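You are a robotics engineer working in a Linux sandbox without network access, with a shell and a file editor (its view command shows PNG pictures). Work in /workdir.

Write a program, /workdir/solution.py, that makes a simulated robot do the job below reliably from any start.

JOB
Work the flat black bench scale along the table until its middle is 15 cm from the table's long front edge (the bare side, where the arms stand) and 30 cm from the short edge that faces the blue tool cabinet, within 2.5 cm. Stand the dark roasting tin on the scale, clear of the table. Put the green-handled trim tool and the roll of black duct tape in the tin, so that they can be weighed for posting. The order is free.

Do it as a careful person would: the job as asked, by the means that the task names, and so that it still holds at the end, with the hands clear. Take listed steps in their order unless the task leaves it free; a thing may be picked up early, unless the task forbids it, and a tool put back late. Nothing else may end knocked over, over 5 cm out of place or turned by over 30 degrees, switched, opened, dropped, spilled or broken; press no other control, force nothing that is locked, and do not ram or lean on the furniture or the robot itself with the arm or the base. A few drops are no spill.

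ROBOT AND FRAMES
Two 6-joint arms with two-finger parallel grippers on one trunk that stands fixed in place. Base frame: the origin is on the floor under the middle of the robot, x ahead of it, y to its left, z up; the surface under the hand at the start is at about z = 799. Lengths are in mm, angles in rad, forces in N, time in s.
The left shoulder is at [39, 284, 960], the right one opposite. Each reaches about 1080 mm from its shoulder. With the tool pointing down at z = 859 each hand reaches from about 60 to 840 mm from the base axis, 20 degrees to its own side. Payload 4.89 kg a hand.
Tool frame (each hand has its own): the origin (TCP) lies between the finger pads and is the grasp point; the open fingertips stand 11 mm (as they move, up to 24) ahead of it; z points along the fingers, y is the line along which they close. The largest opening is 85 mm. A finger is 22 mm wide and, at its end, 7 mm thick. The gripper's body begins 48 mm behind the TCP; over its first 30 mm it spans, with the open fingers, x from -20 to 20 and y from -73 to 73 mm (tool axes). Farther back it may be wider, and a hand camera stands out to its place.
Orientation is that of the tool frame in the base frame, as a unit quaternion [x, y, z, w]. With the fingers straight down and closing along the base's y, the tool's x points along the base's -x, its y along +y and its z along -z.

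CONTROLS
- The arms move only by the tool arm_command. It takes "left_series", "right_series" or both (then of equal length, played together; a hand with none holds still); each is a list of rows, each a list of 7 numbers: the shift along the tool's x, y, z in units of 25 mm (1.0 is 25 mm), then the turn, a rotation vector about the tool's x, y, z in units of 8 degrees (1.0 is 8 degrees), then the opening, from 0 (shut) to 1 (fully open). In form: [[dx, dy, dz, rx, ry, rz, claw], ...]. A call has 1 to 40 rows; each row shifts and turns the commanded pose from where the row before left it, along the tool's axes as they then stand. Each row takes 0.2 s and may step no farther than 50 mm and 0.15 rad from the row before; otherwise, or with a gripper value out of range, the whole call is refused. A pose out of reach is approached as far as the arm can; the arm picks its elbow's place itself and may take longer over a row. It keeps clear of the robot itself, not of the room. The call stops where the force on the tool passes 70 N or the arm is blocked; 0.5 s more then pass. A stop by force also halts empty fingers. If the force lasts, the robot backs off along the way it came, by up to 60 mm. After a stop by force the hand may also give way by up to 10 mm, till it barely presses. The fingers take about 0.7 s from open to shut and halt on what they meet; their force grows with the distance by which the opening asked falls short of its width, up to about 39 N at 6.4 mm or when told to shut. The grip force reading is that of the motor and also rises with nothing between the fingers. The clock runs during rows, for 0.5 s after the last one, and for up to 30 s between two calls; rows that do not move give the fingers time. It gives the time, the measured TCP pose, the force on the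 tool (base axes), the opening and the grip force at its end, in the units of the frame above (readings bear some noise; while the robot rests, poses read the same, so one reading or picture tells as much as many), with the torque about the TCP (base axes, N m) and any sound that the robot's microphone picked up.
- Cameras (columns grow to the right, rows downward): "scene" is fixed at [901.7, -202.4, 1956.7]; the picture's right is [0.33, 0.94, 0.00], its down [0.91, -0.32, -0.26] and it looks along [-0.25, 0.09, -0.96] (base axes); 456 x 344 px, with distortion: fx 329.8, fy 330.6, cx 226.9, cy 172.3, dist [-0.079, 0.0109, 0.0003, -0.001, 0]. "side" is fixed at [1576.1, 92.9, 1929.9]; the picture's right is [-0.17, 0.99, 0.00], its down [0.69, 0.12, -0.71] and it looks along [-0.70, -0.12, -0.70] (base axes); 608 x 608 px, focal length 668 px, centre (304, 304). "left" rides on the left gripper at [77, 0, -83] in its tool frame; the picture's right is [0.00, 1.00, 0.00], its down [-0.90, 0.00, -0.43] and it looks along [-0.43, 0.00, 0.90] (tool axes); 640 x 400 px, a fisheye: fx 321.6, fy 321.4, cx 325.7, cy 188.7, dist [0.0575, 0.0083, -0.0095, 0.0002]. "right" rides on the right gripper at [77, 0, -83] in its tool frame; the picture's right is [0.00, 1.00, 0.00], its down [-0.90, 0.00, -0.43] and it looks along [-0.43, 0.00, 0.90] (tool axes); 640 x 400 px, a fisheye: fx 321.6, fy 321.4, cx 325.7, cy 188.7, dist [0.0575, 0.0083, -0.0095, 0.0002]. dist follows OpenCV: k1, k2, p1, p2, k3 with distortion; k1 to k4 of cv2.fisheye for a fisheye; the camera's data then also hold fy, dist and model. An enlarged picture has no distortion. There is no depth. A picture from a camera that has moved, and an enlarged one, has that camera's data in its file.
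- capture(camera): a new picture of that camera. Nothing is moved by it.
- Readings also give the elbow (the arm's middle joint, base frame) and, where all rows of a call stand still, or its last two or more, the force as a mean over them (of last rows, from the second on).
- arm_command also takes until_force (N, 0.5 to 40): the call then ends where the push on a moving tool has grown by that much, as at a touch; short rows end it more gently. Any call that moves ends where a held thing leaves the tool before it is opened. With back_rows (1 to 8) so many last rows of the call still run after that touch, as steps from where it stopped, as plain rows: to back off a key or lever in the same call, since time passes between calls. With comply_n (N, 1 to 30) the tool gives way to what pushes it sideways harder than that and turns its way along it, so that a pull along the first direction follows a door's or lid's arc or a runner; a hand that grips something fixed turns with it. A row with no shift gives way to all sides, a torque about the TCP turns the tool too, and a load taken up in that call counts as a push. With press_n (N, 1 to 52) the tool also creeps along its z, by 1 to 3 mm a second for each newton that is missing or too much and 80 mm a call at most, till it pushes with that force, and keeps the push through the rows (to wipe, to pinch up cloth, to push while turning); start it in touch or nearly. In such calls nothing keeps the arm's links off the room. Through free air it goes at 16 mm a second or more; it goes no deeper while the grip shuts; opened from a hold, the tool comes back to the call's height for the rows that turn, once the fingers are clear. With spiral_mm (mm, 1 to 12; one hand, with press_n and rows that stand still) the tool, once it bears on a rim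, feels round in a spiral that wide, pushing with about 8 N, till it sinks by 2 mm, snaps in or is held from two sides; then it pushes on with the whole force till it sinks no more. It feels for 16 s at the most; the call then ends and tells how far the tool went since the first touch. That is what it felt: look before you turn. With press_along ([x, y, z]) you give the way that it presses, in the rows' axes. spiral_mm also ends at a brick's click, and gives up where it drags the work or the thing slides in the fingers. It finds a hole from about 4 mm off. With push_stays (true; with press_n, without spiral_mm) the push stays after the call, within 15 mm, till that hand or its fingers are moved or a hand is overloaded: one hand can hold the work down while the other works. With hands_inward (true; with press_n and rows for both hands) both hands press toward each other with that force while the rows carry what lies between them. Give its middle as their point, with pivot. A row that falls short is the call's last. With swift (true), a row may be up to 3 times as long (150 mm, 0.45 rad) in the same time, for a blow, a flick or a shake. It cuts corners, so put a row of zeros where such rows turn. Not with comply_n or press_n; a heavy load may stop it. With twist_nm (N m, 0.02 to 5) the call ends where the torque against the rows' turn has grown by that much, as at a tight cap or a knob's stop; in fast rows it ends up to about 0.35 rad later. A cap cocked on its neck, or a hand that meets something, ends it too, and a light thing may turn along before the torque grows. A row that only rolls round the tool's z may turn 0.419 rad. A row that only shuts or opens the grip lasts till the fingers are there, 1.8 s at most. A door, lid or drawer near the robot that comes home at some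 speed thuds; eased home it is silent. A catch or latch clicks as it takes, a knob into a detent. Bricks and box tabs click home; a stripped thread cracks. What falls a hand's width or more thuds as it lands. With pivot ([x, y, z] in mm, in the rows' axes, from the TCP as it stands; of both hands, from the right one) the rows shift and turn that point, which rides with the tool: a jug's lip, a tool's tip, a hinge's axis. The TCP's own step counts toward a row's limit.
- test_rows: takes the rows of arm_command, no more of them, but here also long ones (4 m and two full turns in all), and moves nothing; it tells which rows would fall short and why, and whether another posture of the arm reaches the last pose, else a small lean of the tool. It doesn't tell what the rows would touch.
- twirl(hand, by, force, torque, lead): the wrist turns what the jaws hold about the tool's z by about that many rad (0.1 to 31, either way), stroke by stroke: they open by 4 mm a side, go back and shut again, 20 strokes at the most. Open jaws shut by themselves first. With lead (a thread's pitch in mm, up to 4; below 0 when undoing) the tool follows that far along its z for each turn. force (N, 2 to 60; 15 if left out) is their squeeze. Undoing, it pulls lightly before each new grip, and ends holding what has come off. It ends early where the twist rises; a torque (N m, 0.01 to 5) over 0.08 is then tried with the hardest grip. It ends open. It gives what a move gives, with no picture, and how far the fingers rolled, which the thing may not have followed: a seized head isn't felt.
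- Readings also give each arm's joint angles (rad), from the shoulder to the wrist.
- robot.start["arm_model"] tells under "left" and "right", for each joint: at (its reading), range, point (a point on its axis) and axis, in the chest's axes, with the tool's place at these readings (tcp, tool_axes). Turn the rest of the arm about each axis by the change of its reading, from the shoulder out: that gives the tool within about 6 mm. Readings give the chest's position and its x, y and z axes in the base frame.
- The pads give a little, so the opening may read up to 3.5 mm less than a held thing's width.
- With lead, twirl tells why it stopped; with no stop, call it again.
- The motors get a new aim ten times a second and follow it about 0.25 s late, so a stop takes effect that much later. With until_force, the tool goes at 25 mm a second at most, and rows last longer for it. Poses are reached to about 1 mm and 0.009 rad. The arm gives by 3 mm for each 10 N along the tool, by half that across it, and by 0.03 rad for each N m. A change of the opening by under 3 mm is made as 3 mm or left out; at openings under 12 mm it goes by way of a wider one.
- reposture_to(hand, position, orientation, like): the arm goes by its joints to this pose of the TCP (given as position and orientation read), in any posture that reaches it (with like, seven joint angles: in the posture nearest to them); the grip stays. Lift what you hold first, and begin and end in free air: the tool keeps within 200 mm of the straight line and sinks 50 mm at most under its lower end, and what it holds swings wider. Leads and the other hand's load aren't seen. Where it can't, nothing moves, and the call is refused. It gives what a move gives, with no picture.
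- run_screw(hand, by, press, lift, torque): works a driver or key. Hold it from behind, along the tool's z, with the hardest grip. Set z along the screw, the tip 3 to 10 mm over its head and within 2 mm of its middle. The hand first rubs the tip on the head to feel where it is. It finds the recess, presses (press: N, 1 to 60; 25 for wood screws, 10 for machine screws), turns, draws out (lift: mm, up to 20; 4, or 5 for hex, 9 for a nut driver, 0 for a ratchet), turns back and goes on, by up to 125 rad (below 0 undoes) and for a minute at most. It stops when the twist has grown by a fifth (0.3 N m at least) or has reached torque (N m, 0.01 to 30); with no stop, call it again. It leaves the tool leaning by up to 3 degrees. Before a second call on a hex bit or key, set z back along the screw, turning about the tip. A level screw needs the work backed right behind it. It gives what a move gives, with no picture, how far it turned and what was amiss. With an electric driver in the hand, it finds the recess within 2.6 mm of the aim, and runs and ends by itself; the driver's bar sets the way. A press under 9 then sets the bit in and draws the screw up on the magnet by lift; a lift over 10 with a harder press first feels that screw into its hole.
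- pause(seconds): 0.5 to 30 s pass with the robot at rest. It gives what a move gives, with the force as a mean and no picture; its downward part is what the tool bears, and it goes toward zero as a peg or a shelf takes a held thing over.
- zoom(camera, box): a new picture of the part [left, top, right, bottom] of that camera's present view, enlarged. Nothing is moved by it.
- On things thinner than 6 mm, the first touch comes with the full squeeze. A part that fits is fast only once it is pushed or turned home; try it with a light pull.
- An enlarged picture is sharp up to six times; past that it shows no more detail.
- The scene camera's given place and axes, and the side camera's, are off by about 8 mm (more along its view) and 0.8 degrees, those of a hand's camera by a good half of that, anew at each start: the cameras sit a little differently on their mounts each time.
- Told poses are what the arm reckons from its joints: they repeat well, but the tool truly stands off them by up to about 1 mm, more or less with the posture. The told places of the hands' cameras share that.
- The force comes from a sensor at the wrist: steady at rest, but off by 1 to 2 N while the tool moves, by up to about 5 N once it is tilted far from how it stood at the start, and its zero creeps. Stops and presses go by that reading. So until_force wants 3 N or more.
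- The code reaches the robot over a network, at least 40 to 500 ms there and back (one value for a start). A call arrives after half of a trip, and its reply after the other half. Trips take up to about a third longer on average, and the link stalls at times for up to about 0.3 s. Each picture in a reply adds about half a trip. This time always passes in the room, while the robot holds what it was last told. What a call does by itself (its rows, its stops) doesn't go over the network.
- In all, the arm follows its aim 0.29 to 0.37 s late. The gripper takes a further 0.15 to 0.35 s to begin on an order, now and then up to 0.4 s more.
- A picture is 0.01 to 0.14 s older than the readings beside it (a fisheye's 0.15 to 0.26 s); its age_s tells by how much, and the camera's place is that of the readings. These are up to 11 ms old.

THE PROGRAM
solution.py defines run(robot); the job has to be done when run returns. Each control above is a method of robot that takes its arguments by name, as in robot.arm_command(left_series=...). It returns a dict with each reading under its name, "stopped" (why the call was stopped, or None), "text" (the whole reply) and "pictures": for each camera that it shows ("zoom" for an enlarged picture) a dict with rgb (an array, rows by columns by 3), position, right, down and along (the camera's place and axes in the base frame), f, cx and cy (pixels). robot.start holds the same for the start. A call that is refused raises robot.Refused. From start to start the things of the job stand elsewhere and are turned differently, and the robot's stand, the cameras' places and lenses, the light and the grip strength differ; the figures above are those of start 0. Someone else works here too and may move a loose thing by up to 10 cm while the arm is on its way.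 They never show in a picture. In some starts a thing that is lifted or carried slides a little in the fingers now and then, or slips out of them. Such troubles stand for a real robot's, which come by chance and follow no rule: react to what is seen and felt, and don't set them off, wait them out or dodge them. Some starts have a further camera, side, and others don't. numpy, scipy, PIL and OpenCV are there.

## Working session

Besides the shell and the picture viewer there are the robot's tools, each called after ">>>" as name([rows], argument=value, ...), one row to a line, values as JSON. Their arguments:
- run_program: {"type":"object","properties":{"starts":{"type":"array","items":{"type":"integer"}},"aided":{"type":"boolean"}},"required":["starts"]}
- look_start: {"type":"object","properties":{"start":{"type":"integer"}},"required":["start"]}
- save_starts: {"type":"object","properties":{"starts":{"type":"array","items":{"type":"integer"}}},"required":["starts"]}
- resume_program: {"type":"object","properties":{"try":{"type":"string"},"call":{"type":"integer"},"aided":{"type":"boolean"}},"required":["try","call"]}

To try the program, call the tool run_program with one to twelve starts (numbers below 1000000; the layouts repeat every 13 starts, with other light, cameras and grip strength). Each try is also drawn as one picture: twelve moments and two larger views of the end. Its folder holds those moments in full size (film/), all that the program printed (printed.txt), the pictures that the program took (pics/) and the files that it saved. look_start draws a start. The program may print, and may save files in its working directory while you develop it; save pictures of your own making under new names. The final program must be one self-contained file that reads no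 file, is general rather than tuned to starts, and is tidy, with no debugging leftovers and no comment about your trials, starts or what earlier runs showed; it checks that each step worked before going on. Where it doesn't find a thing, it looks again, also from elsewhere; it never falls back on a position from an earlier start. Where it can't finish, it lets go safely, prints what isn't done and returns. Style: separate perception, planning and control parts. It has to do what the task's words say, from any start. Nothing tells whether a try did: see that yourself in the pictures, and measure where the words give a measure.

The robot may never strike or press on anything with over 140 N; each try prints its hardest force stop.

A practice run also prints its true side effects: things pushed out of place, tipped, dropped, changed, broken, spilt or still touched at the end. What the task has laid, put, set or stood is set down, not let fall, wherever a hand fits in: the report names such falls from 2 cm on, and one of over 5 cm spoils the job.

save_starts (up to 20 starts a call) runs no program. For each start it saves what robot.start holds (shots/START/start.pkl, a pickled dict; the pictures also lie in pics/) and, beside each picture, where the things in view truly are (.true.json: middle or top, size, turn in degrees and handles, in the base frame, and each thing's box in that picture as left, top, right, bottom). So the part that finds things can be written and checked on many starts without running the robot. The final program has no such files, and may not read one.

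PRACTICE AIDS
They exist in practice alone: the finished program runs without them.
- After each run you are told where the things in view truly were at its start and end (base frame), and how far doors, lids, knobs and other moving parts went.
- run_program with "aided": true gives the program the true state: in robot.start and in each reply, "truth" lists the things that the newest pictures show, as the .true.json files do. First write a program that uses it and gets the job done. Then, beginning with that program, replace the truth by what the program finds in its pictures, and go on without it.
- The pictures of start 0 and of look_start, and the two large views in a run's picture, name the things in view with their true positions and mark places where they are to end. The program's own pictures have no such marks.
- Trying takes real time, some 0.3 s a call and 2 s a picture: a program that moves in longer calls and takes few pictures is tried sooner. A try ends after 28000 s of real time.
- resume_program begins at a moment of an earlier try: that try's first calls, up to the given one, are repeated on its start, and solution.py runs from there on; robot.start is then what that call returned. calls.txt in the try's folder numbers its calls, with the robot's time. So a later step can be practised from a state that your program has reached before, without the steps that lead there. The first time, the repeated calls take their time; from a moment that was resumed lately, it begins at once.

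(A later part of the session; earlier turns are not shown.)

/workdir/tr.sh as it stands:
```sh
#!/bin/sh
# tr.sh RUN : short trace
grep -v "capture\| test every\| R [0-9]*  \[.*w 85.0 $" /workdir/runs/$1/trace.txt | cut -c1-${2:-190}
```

```bash
cd /workdir && ./tr.sh 010_start1 175 | sed -n 9,90p
```

```text
  41.1 #21 R 14  [759.7, -379.6, 1019.7] y90 l17 F [0.3, -0.6, 0.1] T [0.07, 0.04, 0.05] w 85.2 
  49.1 #24 R 26  [760.7, -440.2, 1020.6] y-80 l17 F [-0.3, 0.5, 0.0] T [-0.02, -0.04, -0.03] w 85.2 
  50.6     search300 table's corner (658.7 -603.1 800.0 y-0.3 t0.4) fit 0.99 seen 0.84 
  55.7 #27 R 16  [738.3, -513.0, 854.9] y-0 l0 F [0.3, -0.7, 0.3] T [0.1, 0.03, 0.01] w 85.2 
  60.1 #28 R 29 uf4.0 [737.9, -513.0, 810.5] y-0 l0 F [0.5, -0.1, 0.7] T [0.08, 0.04, 0.01] w 85.2 stopped in row 17 (right hand): the force on the tool change
  60.1     mount left [-1.7 -0.6  0.8] [ 0.14  0.47 -0.73] 802.6
  60.1     mount right [-0.8 -2.8 -4.1] [-0.14  0.45 -0.43] 802.6
  60.1     search300 table's corner (659.8 -566.1 799.9 y0.8 t0.7) fit 0.91 seen 1.00 
  60.1     search420 scale (486.6 -132.1 816.8 y24.9 t0.5) fit 1.00 seen 0.84 TRUE [487.0, -133.0, 806.0] y-65.0 t0 z[797.0, 815.0]
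  60.1     search420 tape (852.9 -465.7 854.7 y0.0 t0.4) fit 1.00 seen 1.00 TRUE [857.0, -466.0, 824.0] y85.0 t0 z[800.0, 849.0]
  60.1     search420 tin (497.0 254.0 849.1 y20.2 t0.8) fit 0.94 seen 0.84 TRUE [498.0, 254.0, 822.0] y110.0 t0 z[797.0, 847.0]
  60.1     search420 trim tool (733.3 216.7 817.9 y31.1 t0.3) fit 0.97 seen 1.00 TRUE [786.0, 248.0, 813.0] y-90.0 t2 z[794.0, 832.0]
  68.4 #29 R 15  [463.1, -131.8, 1087.2] y-0 l0 F [0.8, -0.8, -0.3] T [0.1, 0.08, -0.01] w 85.2 
  69.8     search30 scale (484.3 -133.5 816.6 y25.0 t0.3) fit 1.00 seen 1.00 TRUE [487.0, -133.0, 806.0] y-65.0 t0 z[797.0, 815.0]
  75.1 #33 R 16  [440.8, -39.4, 909.3] y115 l0 F [-0.1, -0.3, 0.3] T [0.05, -0.04, 0.01] w 85.2 
  76.5     confirm d2.7 scale (485.4 -135.9 817.3 y25.0 t0.2) fit 1.00 seen 0.53 TRUE [487.0, -133.0, 806.0] y-65.0 t0 z[797.0, 815.0]
  78.3 #36 R 1  [440.8, -41.3, 909.3] y115 l0 F [0.5, -0.4, -0.3] T [0.07, 0.06, -0.01] w 85.2 
  85.2 #37 R 31 uf4.0 [441.1, -41.0, 825.7] y115 l0 F [0.7, 0.0, 1.7] T [0.01, 0.09, 0.01] w 85.2 stopped in row 30 (right hand): the force on the tool change
  86.5     confirm d1.0 scale (486.4 -135.9 816.5 y25.0 t0.0) fit 0.30 seen 0.51 TRUE [480.0, -69.0, 806.0] y-66.0 t0 z[797.0, 815.0]
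  86.5 PRINT Looking again: the scale is no longer where it was seen.
  91.7 #40 R 18  [462.6, -133.8, 1089.3] y-0 l0 F [0.5, 0.0, -0.4] T [0.02, 0.06, -0.01] w 85.2 
  93.0     search30 scale (464.6 -101.8 815.9 y114.7 t0.1) fit 0.38 seen 1.00 TRUE [480.0, -69.0, 806.0] y-66.0 t0 z[797.0, 815.0]
  93.0     search190 scale (477.3 -69.3 817.1 y24.5 t0.3) fit 1.00 seen 1.00 TRUE [480.0, -69.0, 806.0] y-66.0 t0 z[797.0, 815.0]
  98.7 #44 R 16  [434.1, 25.7, 909.5] y114 l0 F [-0.1, 0.1, 0.8] T [-0.02, 0.01, 0.02] w 85.2 
 100.0     confirm d2.8 scale (478.4 -71.9 817.6 y24.6 t0.2) fit 1.00 seen 0.53 TRUE [480.0, -69.0, 806.0] y-66.0 t0 z[797.0, 815.0]
 101.8 #47 R 1  [434.9, 22.7, 909.3] y114 l0 F [-0.6, 0.1, -0.2] T [-0.02, -0.09, 0.02] w 85.2 
 109.0 #48 R 31 uf4.0 [435.4, 23.1, 815.9] y114 l0 F [-0.2, -0.5, -0.1] T [0.09, -0.03, 0.03] w 85.2 
 110.3     confirm d1.4 scale (477.3 -72.7 818.1 y24.5 t0.3) fit 0.86 seen 0.40 TRUE [480.0, -69.0, 806.0] y-66.0 t0 z[797.0, 815.0]
 119.9 #51 R 40 uf30.0 [482.3, -81.8, 816.9] y115 l1 F [-9.3, 13.2, 2.0] T [0.06, 0.01, 0.38] w 85.5 
 123.8 #52 R 40 uf30.0 [496.0, -114.5, 815.3] y116 l1 F [0.1, -0.6, 0.0] T [0.1, 0.0, 0.0] w 85.2 stopped in row 15 (right hand): the force on the tool change
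 125.8 #53 R 5  [491.8, -109.1, 909.9] y116 l1 F [-0.5, -0.5, -0.7] T [0.08, -0.08, 0.01] w 85.2 
 130.0 #54 R 16  [513.4, -198.8, 1089.0] y0 l0 F [0.2, -0.3, -0.3] T [0.07, 0.05, 0.01] w 85.2 
 131.3     search30 scale (520.2 -213.9 816.3 y25.6 t0.1) fit 0.92 seen 1.00 TRUE [523.0, -214.0, 806.0] y-64.0 t0 z[797.0, 815.0]
 134.8 #58 R 6  [403.9, -268.8, 909.4] y25 l0 F [0.0, -0.4, 0.2] T [0.05, 0.01, 0.0] w 85.2 
 136.2     confirm d1.6 scale (521.8 -213.6 816.5 y25.4 t0.1) fit 0.82 seen 0.76 TRUE [523.0, -214.0, 806.0] y-64.0 t0 z[797.0, 815.0]
 138.0 #61 R 1  [406.0, -269.4, 909.5] y25 l0 F [0.1, -0.4, -0.2] T [0.04, 0.02, 0.02] w 85.2 
 145.3 #62 R 32 uf4.0 [406.0, -269.9, 816.8] y26 l0 F [0.6, -0.3, 0.9] T [0.05, 0.08, 0.02] w 85.2 
 146.7     confirm d1.6 scale (523.3 -213.0 817.1 y25.6 t0.1) fit 0.80 seen 0.36 TRUE [523.0, -214.0, 806.0] y-64.0 t0 z[797.0, 815.0]
 149.7 #65 R 40 uf30.0 [412.7, -265.3, 816.2] y26 l1 F [-3.3, 0.0, 0.8] T [0.02, -0.05, -0.09] w 85.2 stopped in row 8 (right hand): the force on the tool changed
 151.8 #66 R 5  [405.9, -269.0, 910.3] y26 l0 F [0.0, 0.2, 0.2] T [0.0, -0.01, 0.01] w 85.2 
 153.8 #67 R 5  [497.6, -213.5, 1088.9] y0 l0 F [-0.5, 0.0, -0.1] T [-0.02, -0.11, 0.0] w 85.2 
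 155.1     search30 scale (520.4 -213.1 816.6 y25.0 t0.1) fit 0.92 seen 1.00 TRUE [523.0, -213.0, 806.0] y-65.0 t0 z[797.0, 815.0]
 158.2 #71 R 5  [402.9, -267.1, 909.2] y25 l0 F [0.1, -0.3, 0.3] T [0.08, 0.0, 0.02] w 85.2 
 159.6     confirm d1.7 scale (522.1 -213.0 816.5 y24.9 t0.1) fit 0.77 seen 0.74 TRUE [523.0, -213.0, 806.0] y-65.0 t0 z[797.0, 815.0]
 161.4 #74 R 1  [405.6, -267.5, 909.5] y25 l0 F [0.1, -0.3, 0.4] T [0.06, -0.02, 0.02] w 85.2 
 168.7 #75 R 32 uf4.0 [405.9, -267.1, 816.6] y25 l0 F [0.1, -0.1, 0.3] T [0.03, 0.01, 0.01] w 85.2 
 170.1     confirm d1.5 scale (523.2 -212.0 817.1 y25.0 t0.1) fit 0.86 seen 0.36 TRUE [523.0, -213.0, 806.0] y-65.0 t0 z[797.0, 815.0]
 173.1 #78 R 40 uf30.0 [412.6, -263.0, 816.3] y25 l0 F [-2.3, 0.0, 0.7] T [-0.02, -0.01, -0.07] w 85.2 stopped in row 8 (right hand): the force on the tool changed
 175.0 #79 R 5  [405.3, -267.4, 910.4] y25 l0 F [0.2, 0.0, -0.6] T [0.01, 0.01, -0.01] w 85.2 
 177.1 #80 R 5  [497.9, -212.5, 1088.2] y0 l0 F [0.1, -0.2, 0.1] T [0.05, 0.01, 0.01] w 85.2 
 178.5     search30 scale (520.4 -212.0 816.5 y24.5 t0.2) fit 0.92 seen 1.00 TRUE [523.0, -212.0, 806.0] y-65.0 t0 z[797.0, 815.0]
 181.7 #84 R 5  [402.4, -266.3, 909.8] y24 l0 F [0.0, -0.3, 0.1] T [0.07, -0.01, 0.0] w 85.2 
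 183.0     confirm d1.8 scale (522.2 -212.1 816.5 y24.3 t0.1) fit 0.78 seen 0.73 TRUE [523.0, -212.0, 806.0] y-65.0 t0 z[797.0, 815.0]
 184.8 #87 R 1  [405.4, -265.5, 909.2] y24 l0 F [0.3, -0.3, 0.3] T [0.05, 0.03, 0.03] w 85.2 
 192.0 #88 R 31 uf4.0 [406.0, -265.9, 816.5] y24 l0 F [-0.1, 0.1, 0.6] T [-0.03, -0.03, 0.01] w 85.2 
 193.3     confirm d1.5 scale (523.2 -211.0 817.0 y24.5 t0.1) fit 0.94 seen 0.36 TRUE [523.0, -212.0, 806.0] y-65.0 t0 z[797.0, 815.0]
 196.3 #91 R 40 uf30.0 [412.3, -261.6, 816.6] y24 l1 F [-3.4, -0.8, 0.1] T [0.09, -0.05, -0.05] w 85.2 stopped in row 8 (right hand): the force on the tool changed
 198.3 #92 R 5  [406.0, -265.8, 910.0] y24 l0 F [-0.2, 0.1, -0.5] T [0.0, -0.05, 0.02] w 85.2 
 200.2 #93 R 5  [496.9, -212.0, 1088.8] y0 l0 F [-0.4, -0.3, 0.0] T [0.04, -0.06, 0.05] w 85.2 
 201.6     search30 scale (520.6 -211.5 816.6 y24.2 t0.2) fit 0.92 seen 1.00 TRUE [523.0, -211.0, 806.0] y-66.0 t0 z[797.0, 815.0]
 204.7 #97 R 5  [402.1, -263.9, 909.0] y24 l0 F [0.0, -0.3, 0.3] T [0.08, -0.01, 0.01] w 85.2 
 206.1     confirm d1.9 scale (522.5 -211.3 816.5 y24.0 t0.1) fit 0.74 seen 0.73 TRUE [523.0, -211.0, 806.0] y-66.0 t0 z[797.0, 815.0]
 207.8 #100 R 1  [405.5, -263.2, 909.7] y24 l0 F [-0.9, 0.0, 0.1] T [0.02, -0.12, 0.04] w 85.2 
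 215.2 #101 R 32 uf4.0 [405.6, -263.3, 817.0] y24 l0 F [-0.3, -0.4, 0.4] T [0.06, -0.06, 0.03] w 85.2 
 216.6     confirm d1.2 scale (523.6 -210.7 817.2 y24.1 t0.1) fit 0.88 seen 0.36 TRUE [523.0, -211.0, 806.0] y-66.0 t0 z[797.0, 815.0]
 219.6 #104 R 40 uf30.0 [412.0, -260.0, 816.8] y24 l0 F [-3.2, 0.3, 0.8] T [-0.03, -0.03, -0.11] w 85.2 stopped in row 8 (right hand): the force on the tool changed
 221.5 #105 R 5  [404.4, -263.7, 909.3] y24 l1 F [0.5, -0.2, -0.1] T [0.06, 0.06, 0.02] w 85.2 
 223.5 #106 R 5  [498.1, -210.9, 1088.8] y0 l0 F [0.3, 0.3, -0.5] T [-0.01, 0.01, 0.03] w 85.2 
 224.9     search30 scale (520.7 -210.7 816.6 y23.7 t0.2) fit 0.92 seen 1.00 TRUE [523.0, -211.0, 806.0] y-66.0 t0 z[797.0, 815.0]
 228.0 #110 R 5  [401.8, -262.3, 910.2] y23 l0 F [0.0, 0.2, 0.4] T [0.0, -0.02, 0.03] w 85.2 
 229.3     confirm d2.2 scale (522.9 -210.7 816.5 y23.6 t0.1) fit 0.69 seen 0.74 TRUE [523.0, -211.0, 806.0] y-66.0 t0 z[797.0, 815.0]
 231.1 #113 R 1  [404.5, -262.6, 910.0] y24 l0 F [0.2, -0.3, 0.2] T [0.06, 0.0, 0.02] w 85.2 
 238.5 #114 R 32 uf4.0 [404.4, -262.5, 816.6] y24 l0 F [0.0, 0.0, 0.9] T [0.01, -0.01, 0.02] w 85.2 
 239.8     confirm d1.4 scale (524.0 -209.9 817.1 y23.7 t0.1) fit 0.82 seen 0.36 TRUE [523.0, -211.0, 806.0] y-66.0 t0 z[797.0, 815.0]
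 242.8 #117 R 40 uf30.0 [411.9, -258.4, 816.6] y23 l1 F [-4.2, -0.4, 0.5] T [0.04, -0.1, -0.1] w 85.2 stopped in row 8 (right hand): the force on the tool changed
 244.8 #118 R 5  [405.2, -261.9, 910.1] y24 l0 F [0.2, -0.1, -0.8] T [0.03, 0.02, -0.01] w 85.2 
 246.7 #119 R 5  [498.6, -211.1, 1088.5] y-0 l0 F [-0.4, 0.4, -0.1] T [-0.02, -0.06, 0.02] w 85.2 
 248.1     search30 scale (521.0 -210.3 816.7 y23.4 t0.2) fit 0.92 seen 1.00 TRUE [523.0, -210.0, 806.0] y-67.0 t0 z[797.0, 815.0]
 251.2 #123 R 5  [402.2, -261.4, 909.8] y23 l0 F [0.4, -0.1, 0.9] T [0.04, 0.02, 0.05] w 85.2 
 252.6     confirm d1.6 scale (522.5 -210.2 816.5 y23.2 t0.1) fit 0.78 seen 0.74 TRUE [523.0, -210.0, 806.0] y-67.0 t0 z[797.0, 815.0]
 254.3 #126 R 1  [404.2, -261.1, 910.1] y23 l0 F [0.3, -0.6, 0.3] T [0.07, 0.03, 0.05] w 85.2 
 261.7 #127 R 32 uf4.0 [403.8, -261.7, 816.9] y23 l0 F [0.0, -0.8, 0.4] T [0.1, -0.03, 0.02] w 85.2 
```

```bash
cd /workdir && ./tr.sh 010_start3 175 | sed -n 9,45p
```

```text
  37.2 #21 R 14  [760.2, -380.0, 1019.2] y90 l17 F [-1.5, 0.4, 0.5] T [-0.02, -0.18, 0.09] w 85.1 
  44.6 #24 R 26  [759.7, -440.0, 1020.8] y-80 l17 F [1.0, -0.4, -0.5] T [0.06, 0.12, 0.03] w 85.1 
  45.8     search300 table's corner (656.5 -613.4 799.6 y0.2 t0.4) fit 1.00 seen 0.82 
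  50.5 #27 R 16  [736.4, -522.3, 854.9] y0 l0 F [0.2, -0.1, -0.4] T [0.01, 0.04, 0.0] w 85.1 
  53.1 #28 R 29 uf4.0 [736.6, -522.5, 832.8] y0 l0 F [-1.4, -0.2, 3.5] T [0.17, 0.0, 0.06] w 85.1 stopped in row 10 (right hand): the force on the tool change
  53.1     mount left [ -1.2  -3.5 -20.8] [-0.77 -0.04 -0.17] 824.9
  53.1     mount right [ -1.6   3.5 -11.5] [-0.66 -0.2  -0.19] 824.9
  53.1     search300 table's corner (326.5 -644.6 822.7 y0.2 t0.7) fit 1.00 seen 0.95 
  53.1     search420 scale (494.2 -187.3 834.4 y25.0 t0.9) fit 1.00 seen 0.80 TRUE [498.0, -188.0, 806.0] y-65.0 t0 z[797.0, 815.0]
  53.1     search420 tape (882.8 -497.2 874.5 y0.0 t0.5) fit 1.00 seen 0.72 TRUE [893.0, -499.0, 824.0] y-90.0 t0 z[800.0, 849.0]
  53.1     search420 tin (434.3 304.0 865.6 y168.0 t1.0) fit 0.99 seen 0.99 TRUE [438.0, 304.0, 822.0] y78.0 t0 z[797.0, 847.0]
  53.1     search420 trim tool (728.9 167.0 834.4 y30.5 t0.4) fit 0.91 seen 1.00 TRUE [786.0, 198.0, 813.0] y-90.0 t2 z[794.0, 832.0]
  62.1 #29 R 14  [472.2, -187.7, 1106.2] y0 l0 F [-0.4, 0.1, -0.6] T [-0.01, -0.06, 0.0] w 85.1 
  63.2     search30 scale (493.2 -187.4 831.2 y24.9 t0.2) fit 0.96 seen 1.00 TRUE [498.0, -188.0, 806.0] y-65.0 t0 z[797.0, 815.0]
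  66.8 #33 R 6  [609.6, -134.0, 931.8] y25 l0 F [0.1, 0.3, -0.1] T [-0.02, 0.03, 0.0] w 85.1 
  67.9     confirm d3.8 scale (490.6 -190.1 830.4 y25.1 t0.2) fit 0.89 seen 0.32 TRUE [498.0, -188.0, 806.0] y-65.0 t0 z[797.0, 815.0]
  69.2 #36 R 1  [606.5, -135.3, 931.6] y25 l0 F [-0.2, 0.2, -0.2] T [-0.01, -0.01, -0.01] w 85.1 
  76.2 #37 R 31 uf4.0 [607.0, -135.4, 839.3] y25 l0 F [-0.1, 0.0, 0.0] T [0.01, -0.02, 0.0] w 85.1 
  77.4     confirm d1.4 scale (489.2 -190.1 830.2 y24.7 t0.1) fit 0.82 seen 0.30 TRUE [498.0, -188.0, 806.0] y-65.0 t0 z[797.0, 815.0]
  83.3 #40 R 24 uf30.0 [544.1, -163.9, 838.8] y25 l0 F [0.4, 0.2, -0.2] T [-0.03, 0.05, -0.01] w 85.1 
  85.9 #41 R 5  [551.9, -160.7, 930.9] y25 l0 F [-0.2, 0.2, 0.0] T [-0.04, -0.03, -0.01] w 85.1 
  87.9 #42 R 6  [414.4, -213.0, 1103.8] y-0 l0 F [0.0, 0.2, 0.1] T [-0.02, 0.02, -0.02] w 85.1 
  89.0     search30 scale (486.5 -190.4 832.0 y25.0 t0.7) fit 0.70 seen 1.00 TRUE [498.0, -188.0, 806.0] y-65.0 t0 z[797.0, 815.0]
  89.0     search190 scale (493.1 -187.2 832.9 y25.0 t0.3) fit 0.95 seen 1.00 TRUE [498.0, -188.0, 806.0] y-65.0 t0 z[797.0, 815.0]
  92.2 #46 R 7  [611.1, -132.7, 931.9] y25 l0 F [-0.2, 0.2, 0.3] T [-0.01, -0.02, -0.02] w 85.1 
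  93.4     confirm d3.9 scale (490.5 -190.1 831.5 y25.0 t0.4) fit 0.83 seen 0.32 TRUE [498.0, -188.0, 806.0] y-65.0 t0 z[797.0, 815.0]
  94.7 #49 R 1  [606.6, -135.6, 931.9] y25 l0 F [0.2, 0.5, -0.1] T [-0.05, 0.05, -0.03] w 85.1 
 101.9 #50 R 32 uf4.0 [607.2, -135.7, 838.8] y25 l0 F [-0.2, 0.6, 0.1] T [-0.09, -0.02, -0.01] w 85.1 
 103.1     confirm d3.1 scale (489.3 -193.0 832.3 y25.7 t0.1) fit 0.74 seen 0.30 TRUE [498.0, -188.0, 806.0] y-65.0 t0 z[797.0, 815.0]
 109.0 #53 R 24 uf30.0 [544.4, -164.7, 838.8] y25 l0 F [0.1, -0.1, -0.2] T [0.04, 0.02, -0.01] w 85.1 
 110.7 #54 R 5  [551.2, -161.7, 932.2] y25 l0 F [-0.1, -0.1, -1.1] T [0.04, -0.02, -0.01] w 85.1 
 112.7 #55 R 6  [414.3, -212.6, 1104.3] y0 l0 F [0.6, 0.3, -0.5] T [-0.04, 0.08, -0.01] w 85.1 
 113.9     search30 scale (486.5 -190.8 832.2 y25.0 t0.7) fit 0.70 seen 1.00 TRUE [498.0, -188.0, 806.0] y-65.0 t0 z[797.0, 815.0]
 113.9     search190 scale (493.1 -187.6 833.1 y24.9 t0.3) fit 0.95 seen 1.00 TRUE [498.0, -188.0, 806.0] y-65.0 t0 z[797.0, 815.0]
 117.9 #59 R 7  [609.5, -135.0, 932.7] y25 l0 F [0.2, 0.4, 0.0] T [-0.04, 0.01, -0.02] w 85.1 
 119.1     confirm d3.6 scale (490.4 -190.0 832.1 y25.0 t0.3) fit 0.83 seen 0.32 TRUE [498.0, -188.0, 806.0] y-65.0 t0 z[797.0, 815.0]
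 120.4 #62 R 1  [607.7, -135.8, 931.4] y25 l0 F [0.1, 0.5, 0.2] T [-0.05, 0.03, 0.0] w 85.1 
```

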